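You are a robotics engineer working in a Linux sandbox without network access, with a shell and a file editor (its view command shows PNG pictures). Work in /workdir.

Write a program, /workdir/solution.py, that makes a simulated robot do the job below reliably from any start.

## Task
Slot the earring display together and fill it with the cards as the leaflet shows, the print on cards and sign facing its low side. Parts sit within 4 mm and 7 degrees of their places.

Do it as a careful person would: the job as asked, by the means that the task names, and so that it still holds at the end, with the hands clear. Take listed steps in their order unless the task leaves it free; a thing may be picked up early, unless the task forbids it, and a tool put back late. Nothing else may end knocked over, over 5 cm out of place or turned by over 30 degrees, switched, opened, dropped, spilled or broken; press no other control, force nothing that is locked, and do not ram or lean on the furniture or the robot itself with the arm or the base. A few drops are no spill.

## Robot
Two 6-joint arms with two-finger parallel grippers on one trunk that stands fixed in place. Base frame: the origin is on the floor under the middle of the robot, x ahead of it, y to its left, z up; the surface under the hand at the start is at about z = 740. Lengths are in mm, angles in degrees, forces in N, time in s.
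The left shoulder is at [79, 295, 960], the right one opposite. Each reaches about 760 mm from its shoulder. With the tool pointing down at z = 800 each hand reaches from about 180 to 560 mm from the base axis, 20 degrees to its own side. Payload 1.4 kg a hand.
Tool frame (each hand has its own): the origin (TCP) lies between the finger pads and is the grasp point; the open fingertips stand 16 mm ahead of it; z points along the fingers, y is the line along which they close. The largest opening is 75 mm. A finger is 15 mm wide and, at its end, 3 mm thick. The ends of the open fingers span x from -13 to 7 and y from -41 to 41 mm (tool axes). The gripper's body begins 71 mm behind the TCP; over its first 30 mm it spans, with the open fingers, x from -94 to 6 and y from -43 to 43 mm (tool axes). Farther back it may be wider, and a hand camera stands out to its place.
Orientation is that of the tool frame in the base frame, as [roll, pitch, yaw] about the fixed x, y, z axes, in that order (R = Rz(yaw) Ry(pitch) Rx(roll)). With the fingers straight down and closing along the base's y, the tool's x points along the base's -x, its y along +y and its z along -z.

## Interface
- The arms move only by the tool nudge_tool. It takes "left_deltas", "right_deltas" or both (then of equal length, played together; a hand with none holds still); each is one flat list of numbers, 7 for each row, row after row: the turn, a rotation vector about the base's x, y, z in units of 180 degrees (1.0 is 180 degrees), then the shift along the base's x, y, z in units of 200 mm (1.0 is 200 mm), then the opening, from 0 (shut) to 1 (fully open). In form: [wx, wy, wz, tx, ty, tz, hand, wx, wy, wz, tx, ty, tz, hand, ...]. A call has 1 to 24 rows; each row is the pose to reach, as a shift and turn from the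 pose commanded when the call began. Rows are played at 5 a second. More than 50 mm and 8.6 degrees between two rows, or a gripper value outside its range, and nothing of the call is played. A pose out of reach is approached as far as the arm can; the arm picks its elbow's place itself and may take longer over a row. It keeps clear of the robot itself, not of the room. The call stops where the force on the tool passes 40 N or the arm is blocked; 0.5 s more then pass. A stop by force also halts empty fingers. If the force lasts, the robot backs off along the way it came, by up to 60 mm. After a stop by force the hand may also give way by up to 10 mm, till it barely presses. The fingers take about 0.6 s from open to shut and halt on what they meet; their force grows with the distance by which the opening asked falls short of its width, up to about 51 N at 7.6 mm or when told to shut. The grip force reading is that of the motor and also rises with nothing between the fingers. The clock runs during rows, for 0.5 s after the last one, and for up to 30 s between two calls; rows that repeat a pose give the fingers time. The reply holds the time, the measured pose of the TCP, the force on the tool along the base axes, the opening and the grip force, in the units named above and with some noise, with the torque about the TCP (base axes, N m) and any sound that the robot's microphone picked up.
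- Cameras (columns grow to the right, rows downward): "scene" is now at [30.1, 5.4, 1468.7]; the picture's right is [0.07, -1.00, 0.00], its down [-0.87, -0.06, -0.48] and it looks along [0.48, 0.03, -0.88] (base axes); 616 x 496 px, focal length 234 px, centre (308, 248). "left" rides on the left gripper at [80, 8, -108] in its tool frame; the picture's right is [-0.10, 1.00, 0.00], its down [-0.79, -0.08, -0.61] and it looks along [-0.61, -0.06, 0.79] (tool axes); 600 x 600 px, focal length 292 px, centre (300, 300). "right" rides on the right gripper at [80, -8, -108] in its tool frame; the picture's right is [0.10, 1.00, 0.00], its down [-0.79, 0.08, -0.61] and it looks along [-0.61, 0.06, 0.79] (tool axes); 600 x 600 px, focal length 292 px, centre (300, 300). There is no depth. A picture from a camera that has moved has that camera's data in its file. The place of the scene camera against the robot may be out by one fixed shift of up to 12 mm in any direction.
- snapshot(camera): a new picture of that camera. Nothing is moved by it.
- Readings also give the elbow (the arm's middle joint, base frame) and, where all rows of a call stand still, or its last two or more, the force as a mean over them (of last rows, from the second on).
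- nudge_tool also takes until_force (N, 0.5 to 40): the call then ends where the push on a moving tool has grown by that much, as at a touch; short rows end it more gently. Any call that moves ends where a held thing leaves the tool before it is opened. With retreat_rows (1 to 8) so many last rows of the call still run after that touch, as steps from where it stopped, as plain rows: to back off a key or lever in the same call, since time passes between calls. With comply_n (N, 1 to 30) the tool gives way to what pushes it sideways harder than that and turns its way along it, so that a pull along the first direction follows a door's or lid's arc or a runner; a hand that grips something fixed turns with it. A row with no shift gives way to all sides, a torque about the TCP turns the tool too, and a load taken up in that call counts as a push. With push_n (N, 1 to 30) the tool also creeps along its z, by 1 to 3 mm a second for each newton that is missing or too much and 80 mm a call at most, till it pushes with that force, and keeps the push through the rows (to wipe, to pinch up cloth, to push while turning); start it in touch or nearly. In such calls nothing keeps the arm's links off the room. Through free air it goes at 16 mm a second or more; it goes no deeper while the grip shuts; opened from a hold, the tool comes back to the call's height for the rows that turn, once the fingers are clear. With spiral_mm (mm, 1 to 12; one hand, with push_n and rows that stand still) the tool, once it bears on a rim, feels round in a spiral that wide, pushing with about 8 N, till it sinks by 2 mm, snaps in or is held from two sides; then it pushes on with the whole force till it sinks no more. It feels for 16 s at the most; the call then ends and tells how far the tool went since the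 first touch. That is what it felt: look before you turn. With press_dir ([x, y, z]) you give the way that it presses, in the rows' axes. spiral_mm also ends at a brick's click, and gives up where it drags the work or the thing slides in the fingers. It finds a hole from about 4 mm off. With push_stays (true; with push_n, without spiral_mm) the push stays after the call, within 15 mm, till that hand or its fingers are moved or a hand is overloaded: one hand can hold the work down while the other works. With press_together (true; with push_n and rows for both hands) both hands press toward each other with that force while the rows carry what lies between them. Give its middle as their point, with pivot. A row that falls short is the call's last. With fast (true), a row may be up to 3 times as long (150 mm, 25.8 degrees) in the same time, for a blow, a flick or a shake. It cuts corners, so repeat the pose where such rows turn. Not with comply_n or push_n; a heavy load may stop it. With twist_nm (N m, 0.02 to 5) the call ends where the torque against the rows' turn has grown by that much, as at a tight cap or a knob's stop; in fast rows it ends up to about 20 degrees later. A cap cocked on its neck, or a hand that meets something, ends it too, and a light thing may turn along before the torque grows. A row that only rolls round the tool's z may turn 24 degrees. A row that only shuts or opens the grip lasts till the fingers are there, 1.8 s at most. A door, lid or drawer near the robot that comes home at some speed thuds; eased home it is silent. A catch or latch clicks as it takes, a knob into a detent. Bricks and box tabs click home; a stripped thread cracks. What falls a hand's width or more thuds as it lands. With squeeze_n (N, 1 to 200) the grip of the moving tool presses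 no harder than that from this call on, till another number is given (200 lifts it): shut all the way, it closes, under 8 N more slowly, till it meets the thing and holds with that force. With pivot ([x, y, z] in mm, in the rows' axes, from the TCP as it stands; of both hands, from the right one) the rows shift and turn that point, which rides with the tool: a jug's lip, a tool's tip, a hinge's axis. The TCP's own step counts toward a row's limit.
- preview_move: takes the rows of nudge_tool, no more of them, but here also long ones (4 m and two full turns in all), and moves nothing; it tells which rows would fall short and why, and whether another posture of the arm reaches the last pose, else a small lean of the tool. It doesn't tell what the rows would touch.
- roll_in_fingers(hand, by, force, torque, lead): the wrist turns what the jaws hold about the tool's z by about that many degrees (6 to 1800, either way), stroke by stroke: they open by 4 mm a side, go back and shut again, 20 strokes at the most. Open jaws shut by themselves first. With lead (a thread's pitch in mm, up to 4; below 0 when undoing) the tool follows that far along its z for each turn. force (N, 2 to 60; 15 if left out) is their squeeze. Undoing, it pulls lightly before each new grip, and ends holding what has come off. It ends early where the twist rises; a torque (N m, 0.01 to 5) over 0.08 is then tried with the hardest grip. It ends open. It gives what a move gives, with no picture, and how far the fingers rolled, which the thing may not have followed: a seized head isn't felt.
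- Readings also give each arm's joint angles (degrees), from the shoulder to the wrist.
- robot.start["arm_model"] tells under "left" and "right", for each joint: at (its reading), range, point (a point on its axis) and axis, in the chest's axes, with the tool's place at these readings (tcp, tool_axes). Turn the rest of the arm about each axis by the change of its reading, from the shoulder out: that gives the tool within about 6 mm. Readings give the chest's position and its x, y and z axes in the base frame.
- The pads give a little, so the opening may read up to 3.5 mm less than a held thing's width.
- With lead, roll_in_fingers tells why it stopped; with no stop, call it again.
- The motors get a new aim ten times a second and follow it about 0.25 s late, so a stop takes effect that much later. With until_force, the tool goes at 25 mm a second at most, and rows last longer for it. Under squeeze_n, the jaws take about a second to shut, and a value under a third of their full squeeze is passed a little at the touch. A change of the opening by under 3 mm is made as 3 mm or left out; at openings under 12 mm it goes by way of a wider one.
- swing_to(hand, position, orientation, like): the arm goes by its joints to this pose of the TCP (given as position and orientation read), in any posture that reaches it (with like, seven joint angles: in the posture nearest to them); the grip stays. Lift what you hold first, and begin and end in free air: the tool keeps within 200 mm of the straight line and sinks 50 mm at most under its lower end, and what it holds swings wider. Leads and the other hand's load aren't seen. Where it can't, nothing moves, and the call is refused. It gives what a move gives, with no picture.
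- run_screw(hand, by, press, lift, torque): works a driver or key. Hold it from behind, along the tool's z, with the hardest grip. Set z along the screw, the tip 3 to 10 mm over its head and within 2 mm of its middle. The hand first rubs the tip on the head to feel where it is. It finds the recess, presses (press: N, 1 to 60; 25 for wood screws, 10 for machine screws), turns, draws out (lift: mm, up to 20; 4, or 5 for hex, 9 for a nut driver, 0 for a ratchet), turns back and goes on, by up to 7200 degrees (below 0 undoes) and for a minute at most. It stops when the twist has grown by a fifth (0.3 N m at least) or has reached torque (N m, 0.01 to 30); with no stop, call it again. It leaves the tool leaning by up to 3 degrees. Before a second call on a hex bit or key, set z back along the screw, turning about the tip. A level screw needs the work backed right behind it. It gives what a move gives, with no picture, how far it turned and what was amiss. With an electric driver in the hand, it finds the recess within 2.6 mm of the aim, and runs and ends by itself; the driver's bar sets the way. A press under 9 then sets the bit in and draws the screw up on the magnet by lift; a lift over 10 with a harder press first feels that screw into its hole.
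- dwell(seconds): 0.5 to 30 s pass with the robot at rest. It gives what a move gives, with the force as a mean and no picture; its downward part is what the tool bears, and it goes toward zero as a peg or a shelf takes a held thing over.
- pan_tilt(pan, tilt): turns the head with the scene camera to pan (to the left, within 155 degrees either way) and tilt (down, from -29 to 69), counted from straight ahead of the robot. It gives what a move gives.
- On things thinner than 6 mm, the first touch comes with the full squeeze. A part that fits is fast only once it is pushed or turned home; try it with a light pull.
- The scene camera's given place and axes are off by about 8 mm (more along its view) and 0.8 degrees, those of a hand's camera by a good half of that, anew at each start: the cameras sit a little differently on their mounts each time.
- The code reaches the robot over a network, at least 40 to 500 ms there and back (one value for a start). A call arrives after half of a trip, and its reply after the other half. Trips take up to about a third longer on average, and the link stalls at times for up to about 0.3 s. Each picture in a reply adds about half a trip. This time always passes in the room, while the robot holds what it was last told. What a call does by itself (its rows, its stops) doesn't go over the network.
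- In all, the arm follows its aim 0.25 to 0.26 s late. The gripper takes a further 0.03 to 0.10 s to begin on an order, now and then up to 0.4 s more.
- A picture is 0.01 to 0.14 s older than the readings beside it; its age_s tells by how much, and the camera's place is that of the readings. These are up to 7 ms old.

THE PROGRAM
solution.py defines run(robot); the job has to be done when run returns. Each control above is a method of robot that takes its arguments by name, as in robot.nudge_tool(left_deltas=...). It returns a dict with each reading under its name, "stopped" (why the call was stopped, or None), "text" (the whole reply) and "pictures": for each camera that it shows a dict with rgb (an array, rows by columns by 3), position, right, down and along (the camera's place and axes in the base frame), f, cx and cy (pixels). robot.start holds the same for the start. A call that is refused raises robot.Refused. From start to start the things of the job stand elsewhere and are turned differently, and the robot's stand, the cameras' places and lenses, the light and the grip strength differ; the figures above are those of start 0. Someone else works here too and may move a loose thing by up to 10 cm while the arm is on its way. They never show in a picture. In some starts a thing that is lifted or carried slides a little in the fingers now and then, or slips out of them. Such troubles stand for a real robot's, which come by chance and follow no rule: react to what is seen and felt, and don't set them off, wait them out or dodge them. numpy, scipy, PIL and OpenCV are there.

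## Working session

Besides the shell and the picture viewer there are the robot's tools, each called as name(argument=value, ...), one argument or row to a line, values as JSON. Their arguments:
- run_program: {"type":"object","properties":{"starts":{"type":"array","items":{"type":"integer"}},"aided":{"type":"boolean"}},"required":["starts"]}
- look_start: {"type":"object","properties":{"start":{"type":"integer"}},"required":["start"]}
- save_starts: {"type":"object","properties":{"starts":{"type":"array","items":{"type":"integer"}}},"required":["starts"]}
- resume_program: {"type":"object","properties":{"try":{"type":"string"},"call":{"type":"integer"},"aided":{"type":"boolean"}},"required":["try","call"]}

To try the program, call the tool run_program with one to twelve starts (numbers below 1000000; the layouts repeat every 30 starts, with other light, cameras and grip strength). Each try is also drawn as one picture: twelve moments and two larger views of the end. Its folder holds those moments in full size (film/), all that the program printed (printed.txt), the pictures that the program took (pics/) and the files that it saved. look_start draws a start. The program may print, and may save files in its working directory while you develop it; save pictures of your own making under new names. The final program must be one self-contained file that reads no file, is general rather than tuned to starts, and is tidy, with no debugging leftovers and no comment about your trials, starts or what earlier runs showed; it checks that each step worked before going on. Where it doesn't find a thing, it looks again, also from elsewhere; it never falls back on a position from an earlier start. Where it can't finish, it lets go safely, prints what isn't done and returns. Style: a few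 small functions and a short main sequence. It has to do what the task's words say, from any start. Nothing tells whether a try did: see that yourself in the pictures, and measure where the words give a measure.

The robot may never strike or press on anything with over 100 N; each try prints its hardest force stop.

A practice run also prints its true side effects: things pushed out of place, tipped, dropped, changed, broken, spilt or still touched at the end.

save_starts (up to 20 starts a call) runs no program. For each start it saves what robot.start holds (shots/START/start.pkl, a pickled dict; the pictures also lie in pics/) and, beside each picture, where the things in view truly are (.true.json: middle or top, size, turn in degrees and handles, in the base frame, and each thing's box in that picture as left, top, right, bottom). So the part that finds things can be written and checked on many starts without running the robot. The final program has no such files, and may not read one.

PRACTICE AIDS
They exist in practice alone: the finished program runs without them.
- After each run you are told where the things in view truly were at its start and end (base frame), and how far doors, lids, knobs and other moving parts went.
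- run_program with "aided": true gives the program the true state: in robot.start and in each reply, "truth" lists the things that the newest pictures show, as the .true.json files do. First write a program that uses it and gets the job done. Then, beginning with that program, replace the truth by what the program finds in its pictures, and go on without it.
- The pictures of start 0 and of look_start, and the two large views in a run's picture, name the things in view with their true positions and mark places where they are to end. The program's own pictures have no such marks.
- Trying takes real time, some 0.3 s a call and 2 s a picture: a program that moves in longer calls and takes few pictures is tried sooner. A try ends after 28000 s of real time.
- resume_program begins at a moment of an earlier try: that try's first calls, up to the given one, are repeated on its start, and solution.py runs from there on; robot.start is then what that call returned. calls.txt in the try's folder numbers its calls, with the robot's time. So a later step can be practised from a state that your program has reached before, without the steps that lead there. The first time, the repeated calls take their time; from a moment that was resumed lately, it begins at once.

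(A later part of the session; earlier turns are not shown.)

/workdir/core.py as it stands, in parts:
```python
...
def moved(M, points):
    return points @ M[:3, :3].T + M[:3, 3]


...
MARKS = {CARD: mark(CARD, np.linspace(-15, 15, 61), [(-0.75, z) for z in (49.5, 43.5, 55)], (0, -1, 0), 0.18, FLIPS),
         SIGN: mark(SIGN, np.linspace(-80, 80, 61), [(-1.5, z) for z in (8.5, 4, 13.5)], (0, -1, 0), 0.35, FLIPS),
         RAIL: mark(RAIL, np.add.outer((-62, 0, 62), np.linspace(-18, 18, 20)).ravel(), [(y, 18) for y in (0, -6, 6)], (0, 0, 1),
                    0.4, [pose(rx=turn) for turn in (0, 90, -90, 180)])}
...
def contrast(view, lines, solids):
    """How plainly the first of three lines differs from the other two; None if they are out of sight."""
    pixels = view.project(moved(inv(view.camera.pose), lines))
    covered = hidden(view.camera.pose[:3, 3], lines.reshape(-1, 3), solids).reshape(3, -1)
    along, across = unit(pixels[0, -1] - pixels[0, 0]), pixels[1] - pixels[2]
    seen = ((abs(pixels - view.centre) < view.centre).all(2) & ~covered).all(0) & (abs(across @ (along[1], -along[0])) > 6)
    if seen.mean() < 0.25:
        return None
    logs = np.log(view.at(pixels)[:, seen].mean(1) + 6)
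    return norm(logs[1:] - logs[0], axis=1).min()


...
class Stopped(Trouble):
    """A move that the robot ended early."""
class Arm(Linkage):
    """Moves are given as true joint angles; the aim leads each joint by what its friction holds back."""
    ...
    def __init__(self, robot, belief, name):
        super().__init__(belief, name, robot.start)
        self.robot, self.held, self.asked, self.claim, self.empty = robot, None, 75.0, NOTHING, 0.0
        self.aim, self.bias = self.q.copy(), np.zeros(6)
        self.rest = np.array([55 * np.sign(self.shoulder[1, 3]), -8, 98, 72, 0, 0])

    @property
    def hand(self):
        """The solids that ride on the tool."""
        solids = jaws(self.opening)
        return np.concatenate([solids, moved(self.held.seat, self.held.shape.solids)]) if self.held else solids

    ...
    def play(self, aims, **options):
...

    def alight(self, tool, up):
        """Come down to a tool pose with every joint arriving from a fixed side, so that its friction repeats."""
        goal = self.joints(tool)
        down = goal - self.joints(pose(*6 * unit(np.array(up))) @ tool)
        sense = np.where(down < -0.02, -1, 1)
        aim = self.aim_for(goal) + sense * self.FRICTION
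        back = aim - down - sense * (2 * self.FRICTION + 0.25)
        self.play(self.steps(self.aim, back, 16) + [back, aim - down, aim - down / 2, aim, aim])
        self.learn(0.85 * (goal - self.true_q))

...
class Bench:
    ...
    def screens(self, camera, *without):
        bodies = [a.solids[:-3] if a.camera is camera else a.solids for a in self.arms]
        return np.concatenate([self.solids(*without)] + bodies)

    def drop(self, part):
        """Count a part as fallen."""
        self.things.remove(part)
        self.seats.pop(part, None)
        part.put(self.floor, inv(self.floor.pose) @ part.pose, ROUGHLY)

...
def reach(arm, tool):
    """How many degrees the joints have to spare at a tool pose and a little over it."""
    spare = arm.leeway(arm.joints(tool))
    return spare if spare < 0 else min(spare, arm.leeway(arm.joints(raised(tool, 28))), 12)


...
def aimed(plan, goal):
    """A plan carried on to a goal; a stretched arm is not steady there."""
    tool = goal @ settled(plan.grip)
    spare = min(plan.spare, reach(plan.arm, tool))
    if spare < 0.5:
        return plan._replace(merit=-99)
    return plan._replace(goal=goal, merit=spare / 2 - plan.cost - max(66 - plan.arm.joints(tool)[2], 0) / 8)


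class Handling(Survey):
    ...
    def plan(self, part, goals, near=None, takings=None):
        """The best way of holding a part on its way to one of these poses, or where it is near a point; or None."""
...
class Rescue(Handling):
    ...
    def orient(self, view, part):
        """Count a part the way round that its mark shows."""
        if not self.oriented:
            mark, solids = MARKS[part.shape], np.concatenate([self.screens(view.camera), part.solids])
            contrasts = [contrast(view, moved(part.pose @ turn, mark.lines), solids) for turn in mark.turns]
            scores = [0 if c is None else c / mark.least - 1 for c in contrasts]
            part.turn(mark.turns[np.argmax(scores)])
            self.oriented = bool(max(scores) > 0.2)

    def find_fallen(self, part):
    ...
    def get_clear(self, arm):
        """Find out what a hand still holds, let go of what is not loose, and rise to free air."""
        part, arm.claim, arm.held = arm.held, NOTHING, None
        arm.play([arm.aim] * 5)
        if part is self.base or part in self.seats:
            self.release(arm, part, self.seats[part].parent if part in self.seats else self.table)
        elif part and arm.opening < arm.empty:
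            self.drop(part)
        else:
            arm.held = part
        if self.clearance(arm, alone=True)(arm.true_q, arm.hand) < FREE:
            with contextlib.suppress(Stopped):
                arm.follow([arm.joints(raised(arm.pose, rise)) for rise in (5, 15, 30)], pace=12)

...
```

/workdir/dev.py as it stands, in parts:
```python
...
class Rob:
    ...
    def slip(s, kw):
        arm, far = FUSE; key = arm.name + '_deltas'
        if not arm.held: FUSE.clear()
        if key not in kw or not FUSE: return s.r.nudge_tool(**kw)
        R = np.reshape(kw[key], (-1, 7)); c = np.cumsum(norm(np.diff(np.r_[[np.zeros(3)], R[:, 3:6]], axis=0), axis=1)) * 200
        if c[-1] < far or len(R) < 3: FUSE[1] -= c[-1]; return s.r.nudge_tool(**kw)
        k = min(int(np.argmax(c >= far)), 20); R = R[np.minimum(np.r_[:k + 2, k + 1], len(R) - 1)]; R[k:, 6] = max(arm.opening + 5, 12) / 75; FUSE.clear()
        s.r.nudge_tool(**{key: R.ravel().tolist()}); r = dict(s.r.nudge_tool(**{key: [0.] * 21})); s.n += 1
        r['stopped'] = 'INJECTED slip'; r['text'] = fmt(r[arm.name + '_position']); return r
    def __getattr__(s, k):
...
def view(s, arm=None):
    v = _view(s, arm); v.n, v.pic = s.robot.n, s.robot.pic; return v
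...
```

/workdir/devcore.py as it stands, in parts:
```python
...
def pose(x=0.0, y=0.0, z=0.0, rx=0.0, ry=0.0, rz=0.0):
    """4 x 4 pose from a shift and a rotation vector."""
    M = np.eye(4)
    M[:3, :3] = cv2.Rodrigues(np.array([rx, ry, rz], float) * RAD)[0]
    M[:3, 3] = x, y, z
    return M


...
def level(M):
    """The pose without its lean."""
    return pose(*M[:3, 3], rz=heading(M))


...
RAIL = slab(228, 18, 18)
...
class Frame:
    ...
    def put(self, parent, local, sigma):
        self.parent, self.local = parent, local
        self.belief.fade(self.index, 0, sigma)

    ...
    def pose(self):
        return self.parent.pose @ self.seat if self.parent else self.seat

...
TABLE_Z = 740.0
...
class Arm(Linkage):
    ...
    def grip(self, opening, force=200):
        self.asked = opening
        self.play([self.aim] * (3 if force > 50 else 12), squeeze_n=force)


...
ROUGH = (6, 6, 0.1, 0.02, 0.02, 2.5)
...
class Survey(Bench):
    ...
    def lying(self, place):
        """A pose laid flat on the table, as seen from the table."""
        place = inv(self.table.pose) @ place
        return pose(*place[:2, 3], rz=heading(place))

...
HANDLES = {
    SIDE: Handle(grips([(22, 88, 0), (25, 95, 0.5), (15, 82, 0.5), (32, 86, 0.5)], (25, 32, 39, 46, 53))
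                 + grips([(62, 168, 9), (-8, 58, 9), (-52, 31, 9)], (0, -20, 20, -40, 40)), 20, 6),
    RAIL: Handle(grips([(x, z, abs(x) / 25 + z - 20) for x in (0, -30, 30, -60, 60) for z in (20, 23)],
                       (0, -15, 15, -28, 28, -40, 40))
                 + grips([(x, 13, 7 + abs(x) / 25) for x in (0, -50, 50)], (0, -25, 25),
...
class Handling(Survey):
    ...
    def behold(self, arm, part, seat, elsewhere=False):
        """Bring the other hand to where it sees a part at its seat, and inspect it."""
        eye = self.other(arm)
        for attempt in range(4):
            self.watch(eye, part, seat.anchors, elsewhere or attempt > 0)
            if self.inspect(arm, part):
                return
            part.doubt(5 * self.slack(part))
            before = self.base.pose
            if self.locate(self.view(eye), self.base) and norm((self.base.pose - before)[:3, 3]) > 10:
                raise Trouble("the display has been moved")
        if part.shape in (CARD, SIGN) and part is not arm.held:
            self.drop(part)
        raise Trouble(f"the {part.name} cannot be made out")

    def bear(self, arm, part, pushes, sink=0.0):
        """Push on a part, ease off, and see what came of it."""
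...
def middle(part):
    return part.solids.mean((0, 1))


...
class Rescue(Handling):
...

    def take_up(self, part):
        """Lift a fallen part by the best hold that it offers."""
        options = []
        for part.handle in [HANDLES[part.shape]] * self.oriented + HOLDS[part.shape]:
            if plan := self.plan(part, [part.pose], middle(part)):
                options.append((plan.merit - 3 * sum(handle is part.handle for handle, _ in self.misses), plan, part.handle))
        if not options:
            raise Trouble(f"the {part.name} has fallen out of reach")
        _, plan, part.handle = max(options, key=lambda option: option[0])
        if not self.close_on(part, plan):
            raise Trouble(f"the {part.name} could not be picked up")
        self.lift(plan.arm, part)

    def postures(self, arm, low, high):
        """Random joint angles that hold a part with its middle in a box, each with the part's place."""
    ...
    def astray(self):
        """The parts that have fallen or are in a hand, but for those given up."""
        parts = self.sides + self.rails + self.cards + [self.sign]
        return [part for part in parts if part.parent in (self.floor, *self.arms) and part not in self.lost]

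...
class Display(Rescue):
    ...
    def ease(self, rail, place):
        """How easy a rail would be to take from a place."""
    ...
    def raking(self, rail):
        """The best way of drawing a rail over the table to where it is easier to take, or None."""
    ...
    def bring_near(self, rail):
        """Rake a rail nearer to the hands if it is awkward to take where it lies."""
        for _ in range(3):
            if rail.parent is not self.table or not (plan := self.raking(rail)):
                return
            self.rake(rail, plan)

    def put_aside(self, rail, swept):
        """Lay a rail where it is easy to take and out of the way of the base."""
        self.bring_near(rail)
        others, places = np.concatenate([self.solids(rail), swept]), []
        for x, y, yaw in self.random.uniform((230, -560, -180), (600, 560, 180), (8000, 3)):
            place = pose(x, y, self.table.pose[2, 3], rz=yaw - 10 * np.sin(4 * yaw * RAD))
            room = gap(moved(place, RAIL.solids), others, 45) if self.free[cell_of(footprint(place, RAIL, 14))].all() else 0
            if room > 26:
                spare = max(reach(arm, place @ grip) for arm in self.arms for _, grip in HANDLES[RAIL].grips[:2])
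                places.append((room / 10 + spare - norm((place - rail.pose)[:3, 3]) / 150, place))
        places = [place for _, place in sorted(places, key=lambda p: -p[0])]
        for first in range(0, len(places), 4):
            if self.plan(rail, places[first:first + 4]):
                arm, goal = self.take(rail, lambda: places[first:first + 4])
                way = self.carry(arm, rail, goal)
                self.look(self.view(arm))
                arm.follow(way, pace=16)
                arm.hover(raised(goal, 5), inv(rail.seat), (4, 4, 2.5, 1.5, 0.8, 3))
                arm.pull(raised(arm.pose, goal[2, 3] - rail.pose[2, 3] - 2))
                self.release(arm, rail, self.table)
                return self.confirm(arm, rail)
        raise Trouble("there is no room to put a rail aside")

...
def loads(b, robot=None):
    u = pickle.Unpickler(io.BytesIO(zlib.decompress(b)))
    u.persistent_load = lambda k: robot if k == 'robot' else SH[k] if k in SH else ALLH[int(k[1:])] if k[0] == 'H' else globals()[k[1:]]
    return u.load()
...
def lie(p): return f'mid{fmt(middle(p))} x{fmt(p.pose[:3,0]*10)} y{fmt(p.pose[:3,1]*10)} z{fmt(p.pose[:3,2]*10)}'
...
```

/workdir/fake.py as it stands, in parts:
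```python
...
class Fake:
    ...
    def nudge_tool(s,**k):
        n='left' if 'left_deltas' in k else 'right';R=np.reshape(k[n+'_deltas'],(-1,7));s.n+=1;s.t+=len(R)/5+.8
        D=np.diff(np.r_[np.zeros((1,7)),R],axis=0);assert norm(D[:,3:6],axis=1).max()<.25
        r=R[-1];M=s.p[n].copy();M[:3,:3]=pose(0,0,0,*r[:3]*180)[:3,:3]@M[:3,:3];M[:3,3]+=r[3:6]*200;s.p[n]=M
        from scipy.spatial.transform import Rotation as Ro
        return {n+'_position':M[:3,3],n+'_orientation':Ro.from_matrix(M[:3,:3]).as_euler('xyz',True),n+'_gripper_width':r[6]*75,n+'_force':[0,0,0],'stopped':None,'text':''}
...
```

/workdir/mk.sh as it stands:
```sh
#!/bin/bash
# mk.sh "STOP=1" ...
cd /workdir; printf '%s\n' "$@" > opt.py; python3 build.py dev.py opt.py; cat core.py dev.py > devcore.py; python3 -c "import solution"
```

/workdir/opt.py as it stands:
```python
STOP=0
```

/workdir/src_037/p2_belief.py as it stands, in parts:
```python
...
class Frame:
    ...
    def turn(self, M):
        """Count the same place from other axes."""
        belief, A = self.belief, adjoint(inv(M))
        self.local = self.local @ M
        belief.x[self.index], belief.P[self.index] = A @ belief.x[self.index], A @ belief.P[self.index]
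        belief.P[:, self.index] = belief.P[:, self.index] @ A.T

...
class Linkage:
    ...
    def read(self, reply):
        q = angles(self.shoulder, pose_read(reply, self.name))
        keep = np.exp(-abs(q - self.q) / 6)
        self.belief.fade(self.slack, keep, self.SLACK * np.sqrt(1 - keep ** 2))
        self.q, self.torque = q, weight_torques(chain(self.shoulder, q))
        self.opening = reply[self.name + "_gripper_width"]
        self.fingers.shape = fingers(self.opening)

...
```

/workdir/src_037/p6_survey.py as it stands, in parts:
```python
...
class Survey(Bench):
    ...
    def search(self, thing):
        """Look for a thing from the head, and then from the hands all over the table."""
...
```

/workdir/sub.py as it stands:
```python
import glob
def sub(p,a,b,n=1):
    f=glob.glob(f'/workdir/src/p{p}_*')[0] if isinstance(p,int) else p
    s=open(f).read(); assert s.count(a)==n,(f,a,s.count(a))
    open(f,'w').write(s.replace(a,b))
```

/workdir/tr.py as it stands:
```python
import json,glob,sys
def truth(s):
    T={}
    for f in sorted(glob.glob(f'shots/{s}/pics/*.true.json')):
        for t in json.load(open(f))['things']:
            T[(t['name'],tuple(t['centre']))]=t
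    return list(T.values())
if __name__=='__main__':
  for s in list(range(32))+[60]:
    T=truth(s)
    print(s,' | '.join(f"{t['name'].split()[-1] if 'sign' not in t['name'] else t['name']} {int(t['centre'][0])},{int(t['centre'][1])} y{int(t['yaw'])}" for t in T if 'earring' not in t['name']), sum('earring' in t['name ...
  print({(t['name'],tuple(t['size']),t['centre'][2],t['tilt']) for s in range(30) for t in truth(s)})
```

```bash
cd /workdir
python3 - <<'E'
from sub import sub
sub(3,'''    """How plainly the first of three lines differs from the other two; None if they are out of sight."""''','''    """How much more the first of three lines differs from the other two than these do; None if they are out of sight."""''')
sub(3,'''    return norm(logs[1:] - logs[0], axis=1).min()''','''    return norm(logs[1:] - logs[0], axis=1).min() - norm(logs[1] - logs[2])''')
sub(8,'''        if not self.oriented:
            mark, solids = MARKS[part.shape], np.concatenate([self.screens(view.camera), part.solids])
            contrasts = [contrast(view, moved(part.pose @ turn, mark.lines), solids) for turn in mark.turns]
            scores = [0 if c is None else c / mark.least - 1 for c in contrasts]
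            part.turn(mark.turns[np.argmax(scores)])
            self.oriented = bool(max(scores) > 0.2)
''','''        if part.shape in MARKS:
            mark, solids = MARKS[part.shape], np.concatenate([self.screens(view.camera), part.solids])
            contrasts = [contrast(view, moved(part.pose @ turn, mark.lines), solids) for turn in mark.turns]
            scores = [0 if c is None else c / mark.least - 1 for c in contrasts]
            if max(scores) > 0.2 or not self.oriented:
                part.turn(mark.turns[np.argmax(scores)])
                self.oriented = bool(max(scores) > 0.2)
''')
sub(4,'''                self.aim, self.bias = self.q.copy(), np.zeros(6)
                raise Stopped(f"the {self.name} arm was stopped''','''                self.aim, self.bias = self.q.copy(), np.zeros(6)
                if re.search(self.name + " hand.*left the tool", reply["stopped"]):
                    self.empty = np.inf
                raise Stopped(f"the {self.name} arm was stopped''')
sub(4,'''    def alight(self, tool, up):''','''    def rebase(self):
        """Come to rest, and make the pose that is read there the commanded one."""
        reply = self.robot.dwell(seconds=1)
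        self.read(reply)
        position, orientation, joints = (list(reply[f"{self.name}_{key}"]) for key in ("position", "orientation", "joint angles"))
        with contextlib.suppress(self.robot.Refused):
            self.robot.swing_to(hand=self.name, position=position, orientation=orientation, like=joints)
            self.aim, self.bias = self.q.copy(), np.zeros(6)

    def alight(self, tool, up):''')
sub(8,'''        arm.play([arm.aim] * 5)
''','''        arm.rebase()
''')
sub(7,'''    spare = min(plan.spare, reach(plan.arm, tool))
    if spare < 0.5:
        return plan._replace(merit=-99)
    return plan._replace(goal=goal, merit=spare / 2 - plan.cost - max(66 - plan.arm.joints(tool)[2], 0) / 8)''','''    spare, elbow = min(plan.spare, reach(plan.arm, tool)), plan.arm.joints(tool)[2]
    if spare < 0.5 or elbow < 39:
        return plan._replace(merit=-99)
    return plan._replace(goal=goal, merit=spare / 2 - plan.cost - max(66 - elbow, 0) / 8)''')
sub('dev.py','''s.r.nudge_tool(**{key: R.ravel().tolist()}); r = dict(s.r.nudge_tool(**{key: [0.] * 21})); s.n += 1
        r['stopped'] = 'INJECTED slip';''','''s.r.nudge_tool(**{key: R.ravel().tolist()}); r = dict(s.r.nudge_tool(**{key: ([0.] * 6 + [R[-1, 6]]) * 4})); s.n += 1
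        r['stopped'] = f'INJECTED ({arm.name} hand): left the tool';''')
E
sed -n '/def confirm/,$p' src/p6_survey.py; sed -n '/def overview/,/^$/p;/def lying/,/^$/p;/def search/,/^$/p' src/p6_survey.py;  sed -n '/^class Thing/,/^LOWEST/p' src/p2_belief.py; sed -n '/def slots/,/def next_card/p' src/p9_job.py
```

```text
    def confirm(self, arm, thing):
        """Is a thing on the table still where it was? If not, find it."""
        thing.doubt(2 * LYING)
        view = self.view(arm)
        if (self.look(view)[thing] or 0) > 0.4:
            return True
        if not self.locate(view, thing):
            self.search(thing)
        return False

    def tints(self, view):
        """For each card, how much of each colour the picture shows on its upper part."""
        eye, solids, tints = view.camera.pose[:3, 3], self.screens(view.camera, *self.cards), []
        for card in self.cards:
            points = moved(card.pose, np.mgrid[-15:16:5, :1, 42:55:4].reshape(3, -1).T)
            pixels = view.project(moved(inv(view.camera.pose), points))
            others = np.concatenate([solids] + [c.solids for c in self.cards if c is not card])
            seen = ~hidden(eye, points, others) & (abs(pixels - view.centre) < view.centre).all(1)
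            area = abs(unit(eye - points) @ card.pose[:3, 1]) * (view.f / norm(eye - points, axis=1)) ** 2
            tints.append([likeness(view.at(pixels[None])[0], colour) @ (seen * area) for colour in CARD_COLOURS])
        return np.array(tints)

    def survey(self):
        overview = self.overview(0)
        for thing in (self.base, self.stand, self.holder):
            if not self.locate(overview, thing):
                self.search(thing)
        missing = [rail for rail in self.rails if not self.locate(overview, rail)]
        self.free, self.heights = lay_of_land(overview, self.solids()[1:])
        tints = self.tints(overview)
        for arm, holder in zip(self.arms, (self.holder, self.stand)):
            for thing in (holder, self.base, holder, self.base):
                self.watch(arm, thing, elsewhere=True)
                view = self.view(arm)
                self.look(view)
                tints += self.tints(view)
            self.park()
        for card, column in zip(self.cards, linear_sum_assignment(np.repeat(-unit(tints), 3, 1))[1]):
            card.colour = CARD_COLOURS[column // 3]
            card.name = card.colour + " card"
        self.margin = FREE
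        for rail in missing:
            self.search(rail)
        self.free, self.heights = lay_of_land(self.overview(0), self.solids()[1:])
        self.edge = np.percentile(CELLS[self.free, 0], 1)
    def lying(self, place):
        """A pose laid flat on the table, as seen from the table."""
        place = inv(self.table.pose) @ place
        return pose(*place[:2, 3], rz=heading(place))

    def overview(self, pan):
        self.park()
        self.robot.pan_tilt(pan=pan, tilt=60)
        self.head.doubt((1, 1, 1, 0.1, 0.1, 0.1))
        return self.view()

    def search(self, thing):
        """Look for a thing from the head, and then from the hands all over the table."""
        if any(self.locate(self.overview(pan), thing) for pan in (0, 20, -20)):
            return
        for x, y in SPOTS:
            arm, dummy = self.arms[y < 0], Thing("table", RAIL, None, self.table, pose(x, y, rz=90), [0] * 6)
            self.watch(arm, dummy)
            view = self.view(arm)
            self.look(view)
            if self.locate(view, thing):
                return
        raise Trouble(f"the {thing.name} is nowhere to be seen")

class Thing(Frame):
    def __init__(self, name, shape, colour, parent, local, sigma):
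        super().__init__(parent.belief, parent, local, sigma)
        self.name, self.shape, self.colour = name, shape, colour

    @property
    def solids(self):
        return moved(self.pose, self.shape.solids)

    @property
    def bearer(self):
        """The lowest of the things that it stands on, or itself."""
        return self.parent.bearer if isinstance(self.parent, Thing) else self


# ---------------------------------------------------------------- the arms' build

LINKS = np.array([(0, 0, 0), (20, 0, 0), (0, 0, 264), (-60, 0, 245), (0, 0, 74), (0, 0, 0)], float)
AXES = np.array([(0, 0, 1), (0, 1, 0), (0, 1, 0), (0, 1, 0), (-1, 0, 0), (0, 0, 1)], float)
TOOL = pose(44, 0, 166.3)
LOWEST, HIGHEST = np.array([(-120, -80, 28, -87, -87, -117), (120, 115, 168, 87, 87, 117)], float)
    def slots(self, colour):
        """The free seats for cards of a colour."""
        seats = [Seat(CARD, [self.rails[CARD_COLOURS.index(colour)]], pose(x, 0, CARD_Z)) for x in (-62, 0, 62)]
        return [seat for seat in seats if all(norm(seat.offset(part)[:3]) > 15 for part in self.seats if part.shape is CARD)]

    def draw_holder(self, shift):
        """Slide the card holder by one of its cards."""
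        holder, before = self.holder, self.holder.pose
        cards = sorted(self.group(holder)[1:], key=lambda card: norm(card.local[:2, 3] - (0, -20)))
        card, plan = next(((c, plan) for c in cards if (plan := self.plan(c, [shift @ level(c.pose)]))), (None, None))
        if plan is None or not self.close_on(card, plan):
            raise Trouble("the card holder could not be taken hold of")
        slot, place = pose(*(inv(before) @ card.pose)[:2, 3], 6), shift @ holder.pose
        try:
            for step in slide([holder.pose, place]) + [place] * 3:
                if step is not place or norm((card.pose - place @ slot)[:2, 3]) > 4:
                    plan.arm.pull(step @ slot @ inv(card.seat))
        finally:
            holder.put(self.table, self.lying(card.pose @ inv(slot)), ROUGH)
            self.drawn += (holder.pose - before)[:2, 3]
            self.release(plan.arm, card, holder)
            card.put(holder, slot, SLOTTED[CARD])
        self.confirm(plan.arm, holder)

    def next_card(self, colour):
```

```bash
cd /workdir && python3 - <<'E'
from sub import sub
sub(8,'''            self.drop(part)
        else:
            arm.held = part''','''            self.drop(part)
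            arm.grip(part.handle.opening)
        else:
            arm.held = part''')
sub(9,'''    def put_aside(self, rail, swept):''','''    def take_up(self, part):
        """A fallen rail that cannot be picked up is raked nearer, and then looked for anew."""
        try:
            super().take_up(part)
        except Trouble:
            if part.shape is RAIL and part.parent is self.floor and middle(part)[2] < TABLE_Z + 13:
                part.handle = HANDLES[RAIL]
                part.put(self.table, self.lying(part.pose @ pose(z=9)), ROUGH)
                with contextlib.suppress(Trouble):
                    self.bring_near(part)
                self.drop(part)
            raise

    def put_aside(self, rail, swept):''')
E
./mk.sh STOP=99 'SLIP={CARD:.12,SIDE:.25,RAIL:.2,SIGN:.4}' && ls runs/037_start27/ck* && cat > dr.py <<'E'
from devcore import *
import devcore,sys
devcore.SAVE=False
d,k,n=loads(open('runs/037_start27/ckfail.z','rb').read(), type('Fake',(),{'n':0,'t':0})())
p=d.astray()[0]; print(lie(p), p in d.things)
p.handle=HANDLES[RAIL]; p.put(d.table,d.lying(p.pose@pose(z=9)),ROUGH)
r=d.raking(p); print(r and (r.arm.name,len(r.goal),r.merit), d.ease(p,level(p.pose)))
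E
python3 dr.py; cat fake.py | head -60
```

```text
runs/037_start27/ck01.z
runs/037_start27/ck02.z
runs/037_start27/ck03.z
runs/037_start27/ckfail.z
runs/037_start27/ckr351.z
runs/037_start27/ckr381.z
runs/037_start27/ckr396.z
runs/037_start27/ckr415.z
runs/037_start27/ckr432.z
runs/037_start27/ckr447.z
runs/037_start27/ckr473.z
runs/037_start27/ckr491.z
mid[663.1 174.6 742.2] x[-1.3 -9.9 0.5] y[-0.4 -0.4 -10.0] z[9.9 -1.3 -0.4] True
None -9
from devcore import *
import devcore
from tr import truth
from multiprocessing import Pool
class Fake:
    class Refused(Exception): pass
    def __init__(s,S): s.start=S;s.p={n:pose_read(S,n) for n in('left','right')};s.n=0;s.t=0
    def pan_tilt(s,**k): pass
    def nudge_tool(s,**k):
        n='left' if 'left_deltas' in k else 'right';R=np.reshape(k[n+'_deltas'],(-1,7));s.n+=1;s.t+=len(R)/5+.8
        D=np.diff(np.r_[np.zeros((1,7)),R],axis=0);assert norm(D[:,3:6],axis=1).max()<.25
        r=R[-1];M=s.p[n].copy();M[:3,:3]=pose(0,0,0,*r[:3]*180)[:3,:3]@M[:3,:3];M[:3,3]+=r[3:6]*200;s.p[n]=M
        from scipy.spatial.transform import Rotation as Ro
        return {n+'_position':M[:3,3],n+'_orientation':Ro.from_matrix(M[:3,:3]).as_euler('xyz',True),n+'_gripper_width':r[6]*75,n+'_force':[0,0,0],'stopped':None,'text':''}
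Arm.FRICTION=Arm.FRICTION*0
class D(Display):
    def view(s,arm=None): s.robot.n+=1;return None
    def look(s,v): return {t:.8 for t in s.things}
    def insert(s,arm,part,seat):
        log('J3',int(arm.joints(seat.pose@inv(part.seat))[2]),part.name);arm.follow([arm.joints(seat.pose@inv(part.seat))]);s.robot.t+=20
Arm.alight=lambda s,tool,up:(s.follow([s.joints(tool)]),setattr(s,'errs',1))
_grip=Arm.grip
def grip(s,o,*a):
    _grip(s,o,*a)
    if o==0 and 'part' in sys._getframe(1).f_locals: s.opening=s.asked=sys._getframe(1).f_locals['part'].handle.width
Arm.grip=grip
def make(st):
    S=pickle.load(open(f'shots/{st}/start.pkl','rb'));T=truth(st);d=D(Fake(S));get=lambda k:[t for t in T if k in t['name']]
    P=lambda t,dy=0:pose(*t['centre'][:2],0,rz=t['yaw']+dy)
    cs=get('earring card');H=P(cs[0]);c=np.mean([t['centre'] for t in cs],0);H[:2,3]=c[:2];assert len(cs)==9
    rails=get('rail')+[dict(centre=[171,-57],yaw=-89)]
    for t,M in zip([d.base,d.stand,d.holder]+d.rails,[P(get('base')[0]),P(max(get('stepped'),key=lambda t:t['centre'][1]),90),H@pose(0,3.4)]+[P(r) for r in rails]):
        t.put(d.table,M,LYING);d.things+=d.group(t)
    for c in d.cards: c.colour=min(cs,key=lambda t:norm(c.pose[:2,3]-t['centre'][:2]))['name'].split()[0];c.name=c.colour+' card'
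    p=S['pictures']['scene'];d.head.local=camera_read(p);ys=d.stand.pose[1,3]
    free,H=lay_of_land(View(p,d.head),np.concatenate([d.solids()[1:],d.left.solids,d.right.solids]))
    broad=grown(grown(free,-25),25)>0;front=np.median(CELLS[broad.argmax(0),0,0][broad.any(0)&(abs(CELLS[0,:,1])<450)]);front=min(front,min(t.solids[...,0].min() for t in d.things)-5);log('front',front)
    box=(CELLS[...,0]>=front)&(CELLS[...,0]<max(560,d.base.solids[...,0].max()+10))&(CELLS[...,1]>ys-130)&(CELLS[...,1]<d.holder.pose[1,3]+220)
    free[CELLS[...,1]<ys-130]=False;d.free=free|box;d.heights=np.where(box,740,np.minimum(H,np.where(CELLS[...,0]<600,800,1040)));d.margin=FREE;d.edge=front;d.park();return d
def minj(L):
    return sorted(int(l.split()[1]) for l in L.split('\n') if l.startswith('J3'))[:4]
def one(st):
    devcore.LOGF=open(f'v/fake{st}.txt','w');d=make(st);t0=time.process_time();fails=[]
    for f,*a in ([(d.set_base,),(d.set_sides,),(d.set_rails,)]+[(d.set_cards,c) for c in CARD_COLOURS]+[(d.set_sign,),(d.check,)])[:LAST]:
        name=str(a and 'card');log('STEP',name)
        try: f(*a)
        except Trouble as e:
            fails.append(f'{name}: {e}');open(f'v/fake{st}.z','wb').write(dumps(d.__dict__))
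            if 'card' not in name or any(x.held for x in d.arms): break
    L=open(f'v/fake{st}.txt').read()
    return f"{st} site{fmt(unpose(d.base.pose)[[0,1,5]])} t{d.robot.t:.0f} cpu{time.process_time()-t0:.0f} hauls{L.count('hauling')} aside{L.count('close_on rail')-3} cards{L.count('card True')} drawn{fmt(d.drawn)} minJ3 {minj(L)} {fails}"
LAST=99
if __name__=='__main__':
    with Pool(2) as p:
        for r in p.imap(one,[int(a) for a in sys.argv[1:]] or range(30)): print(r,flush=True)
```

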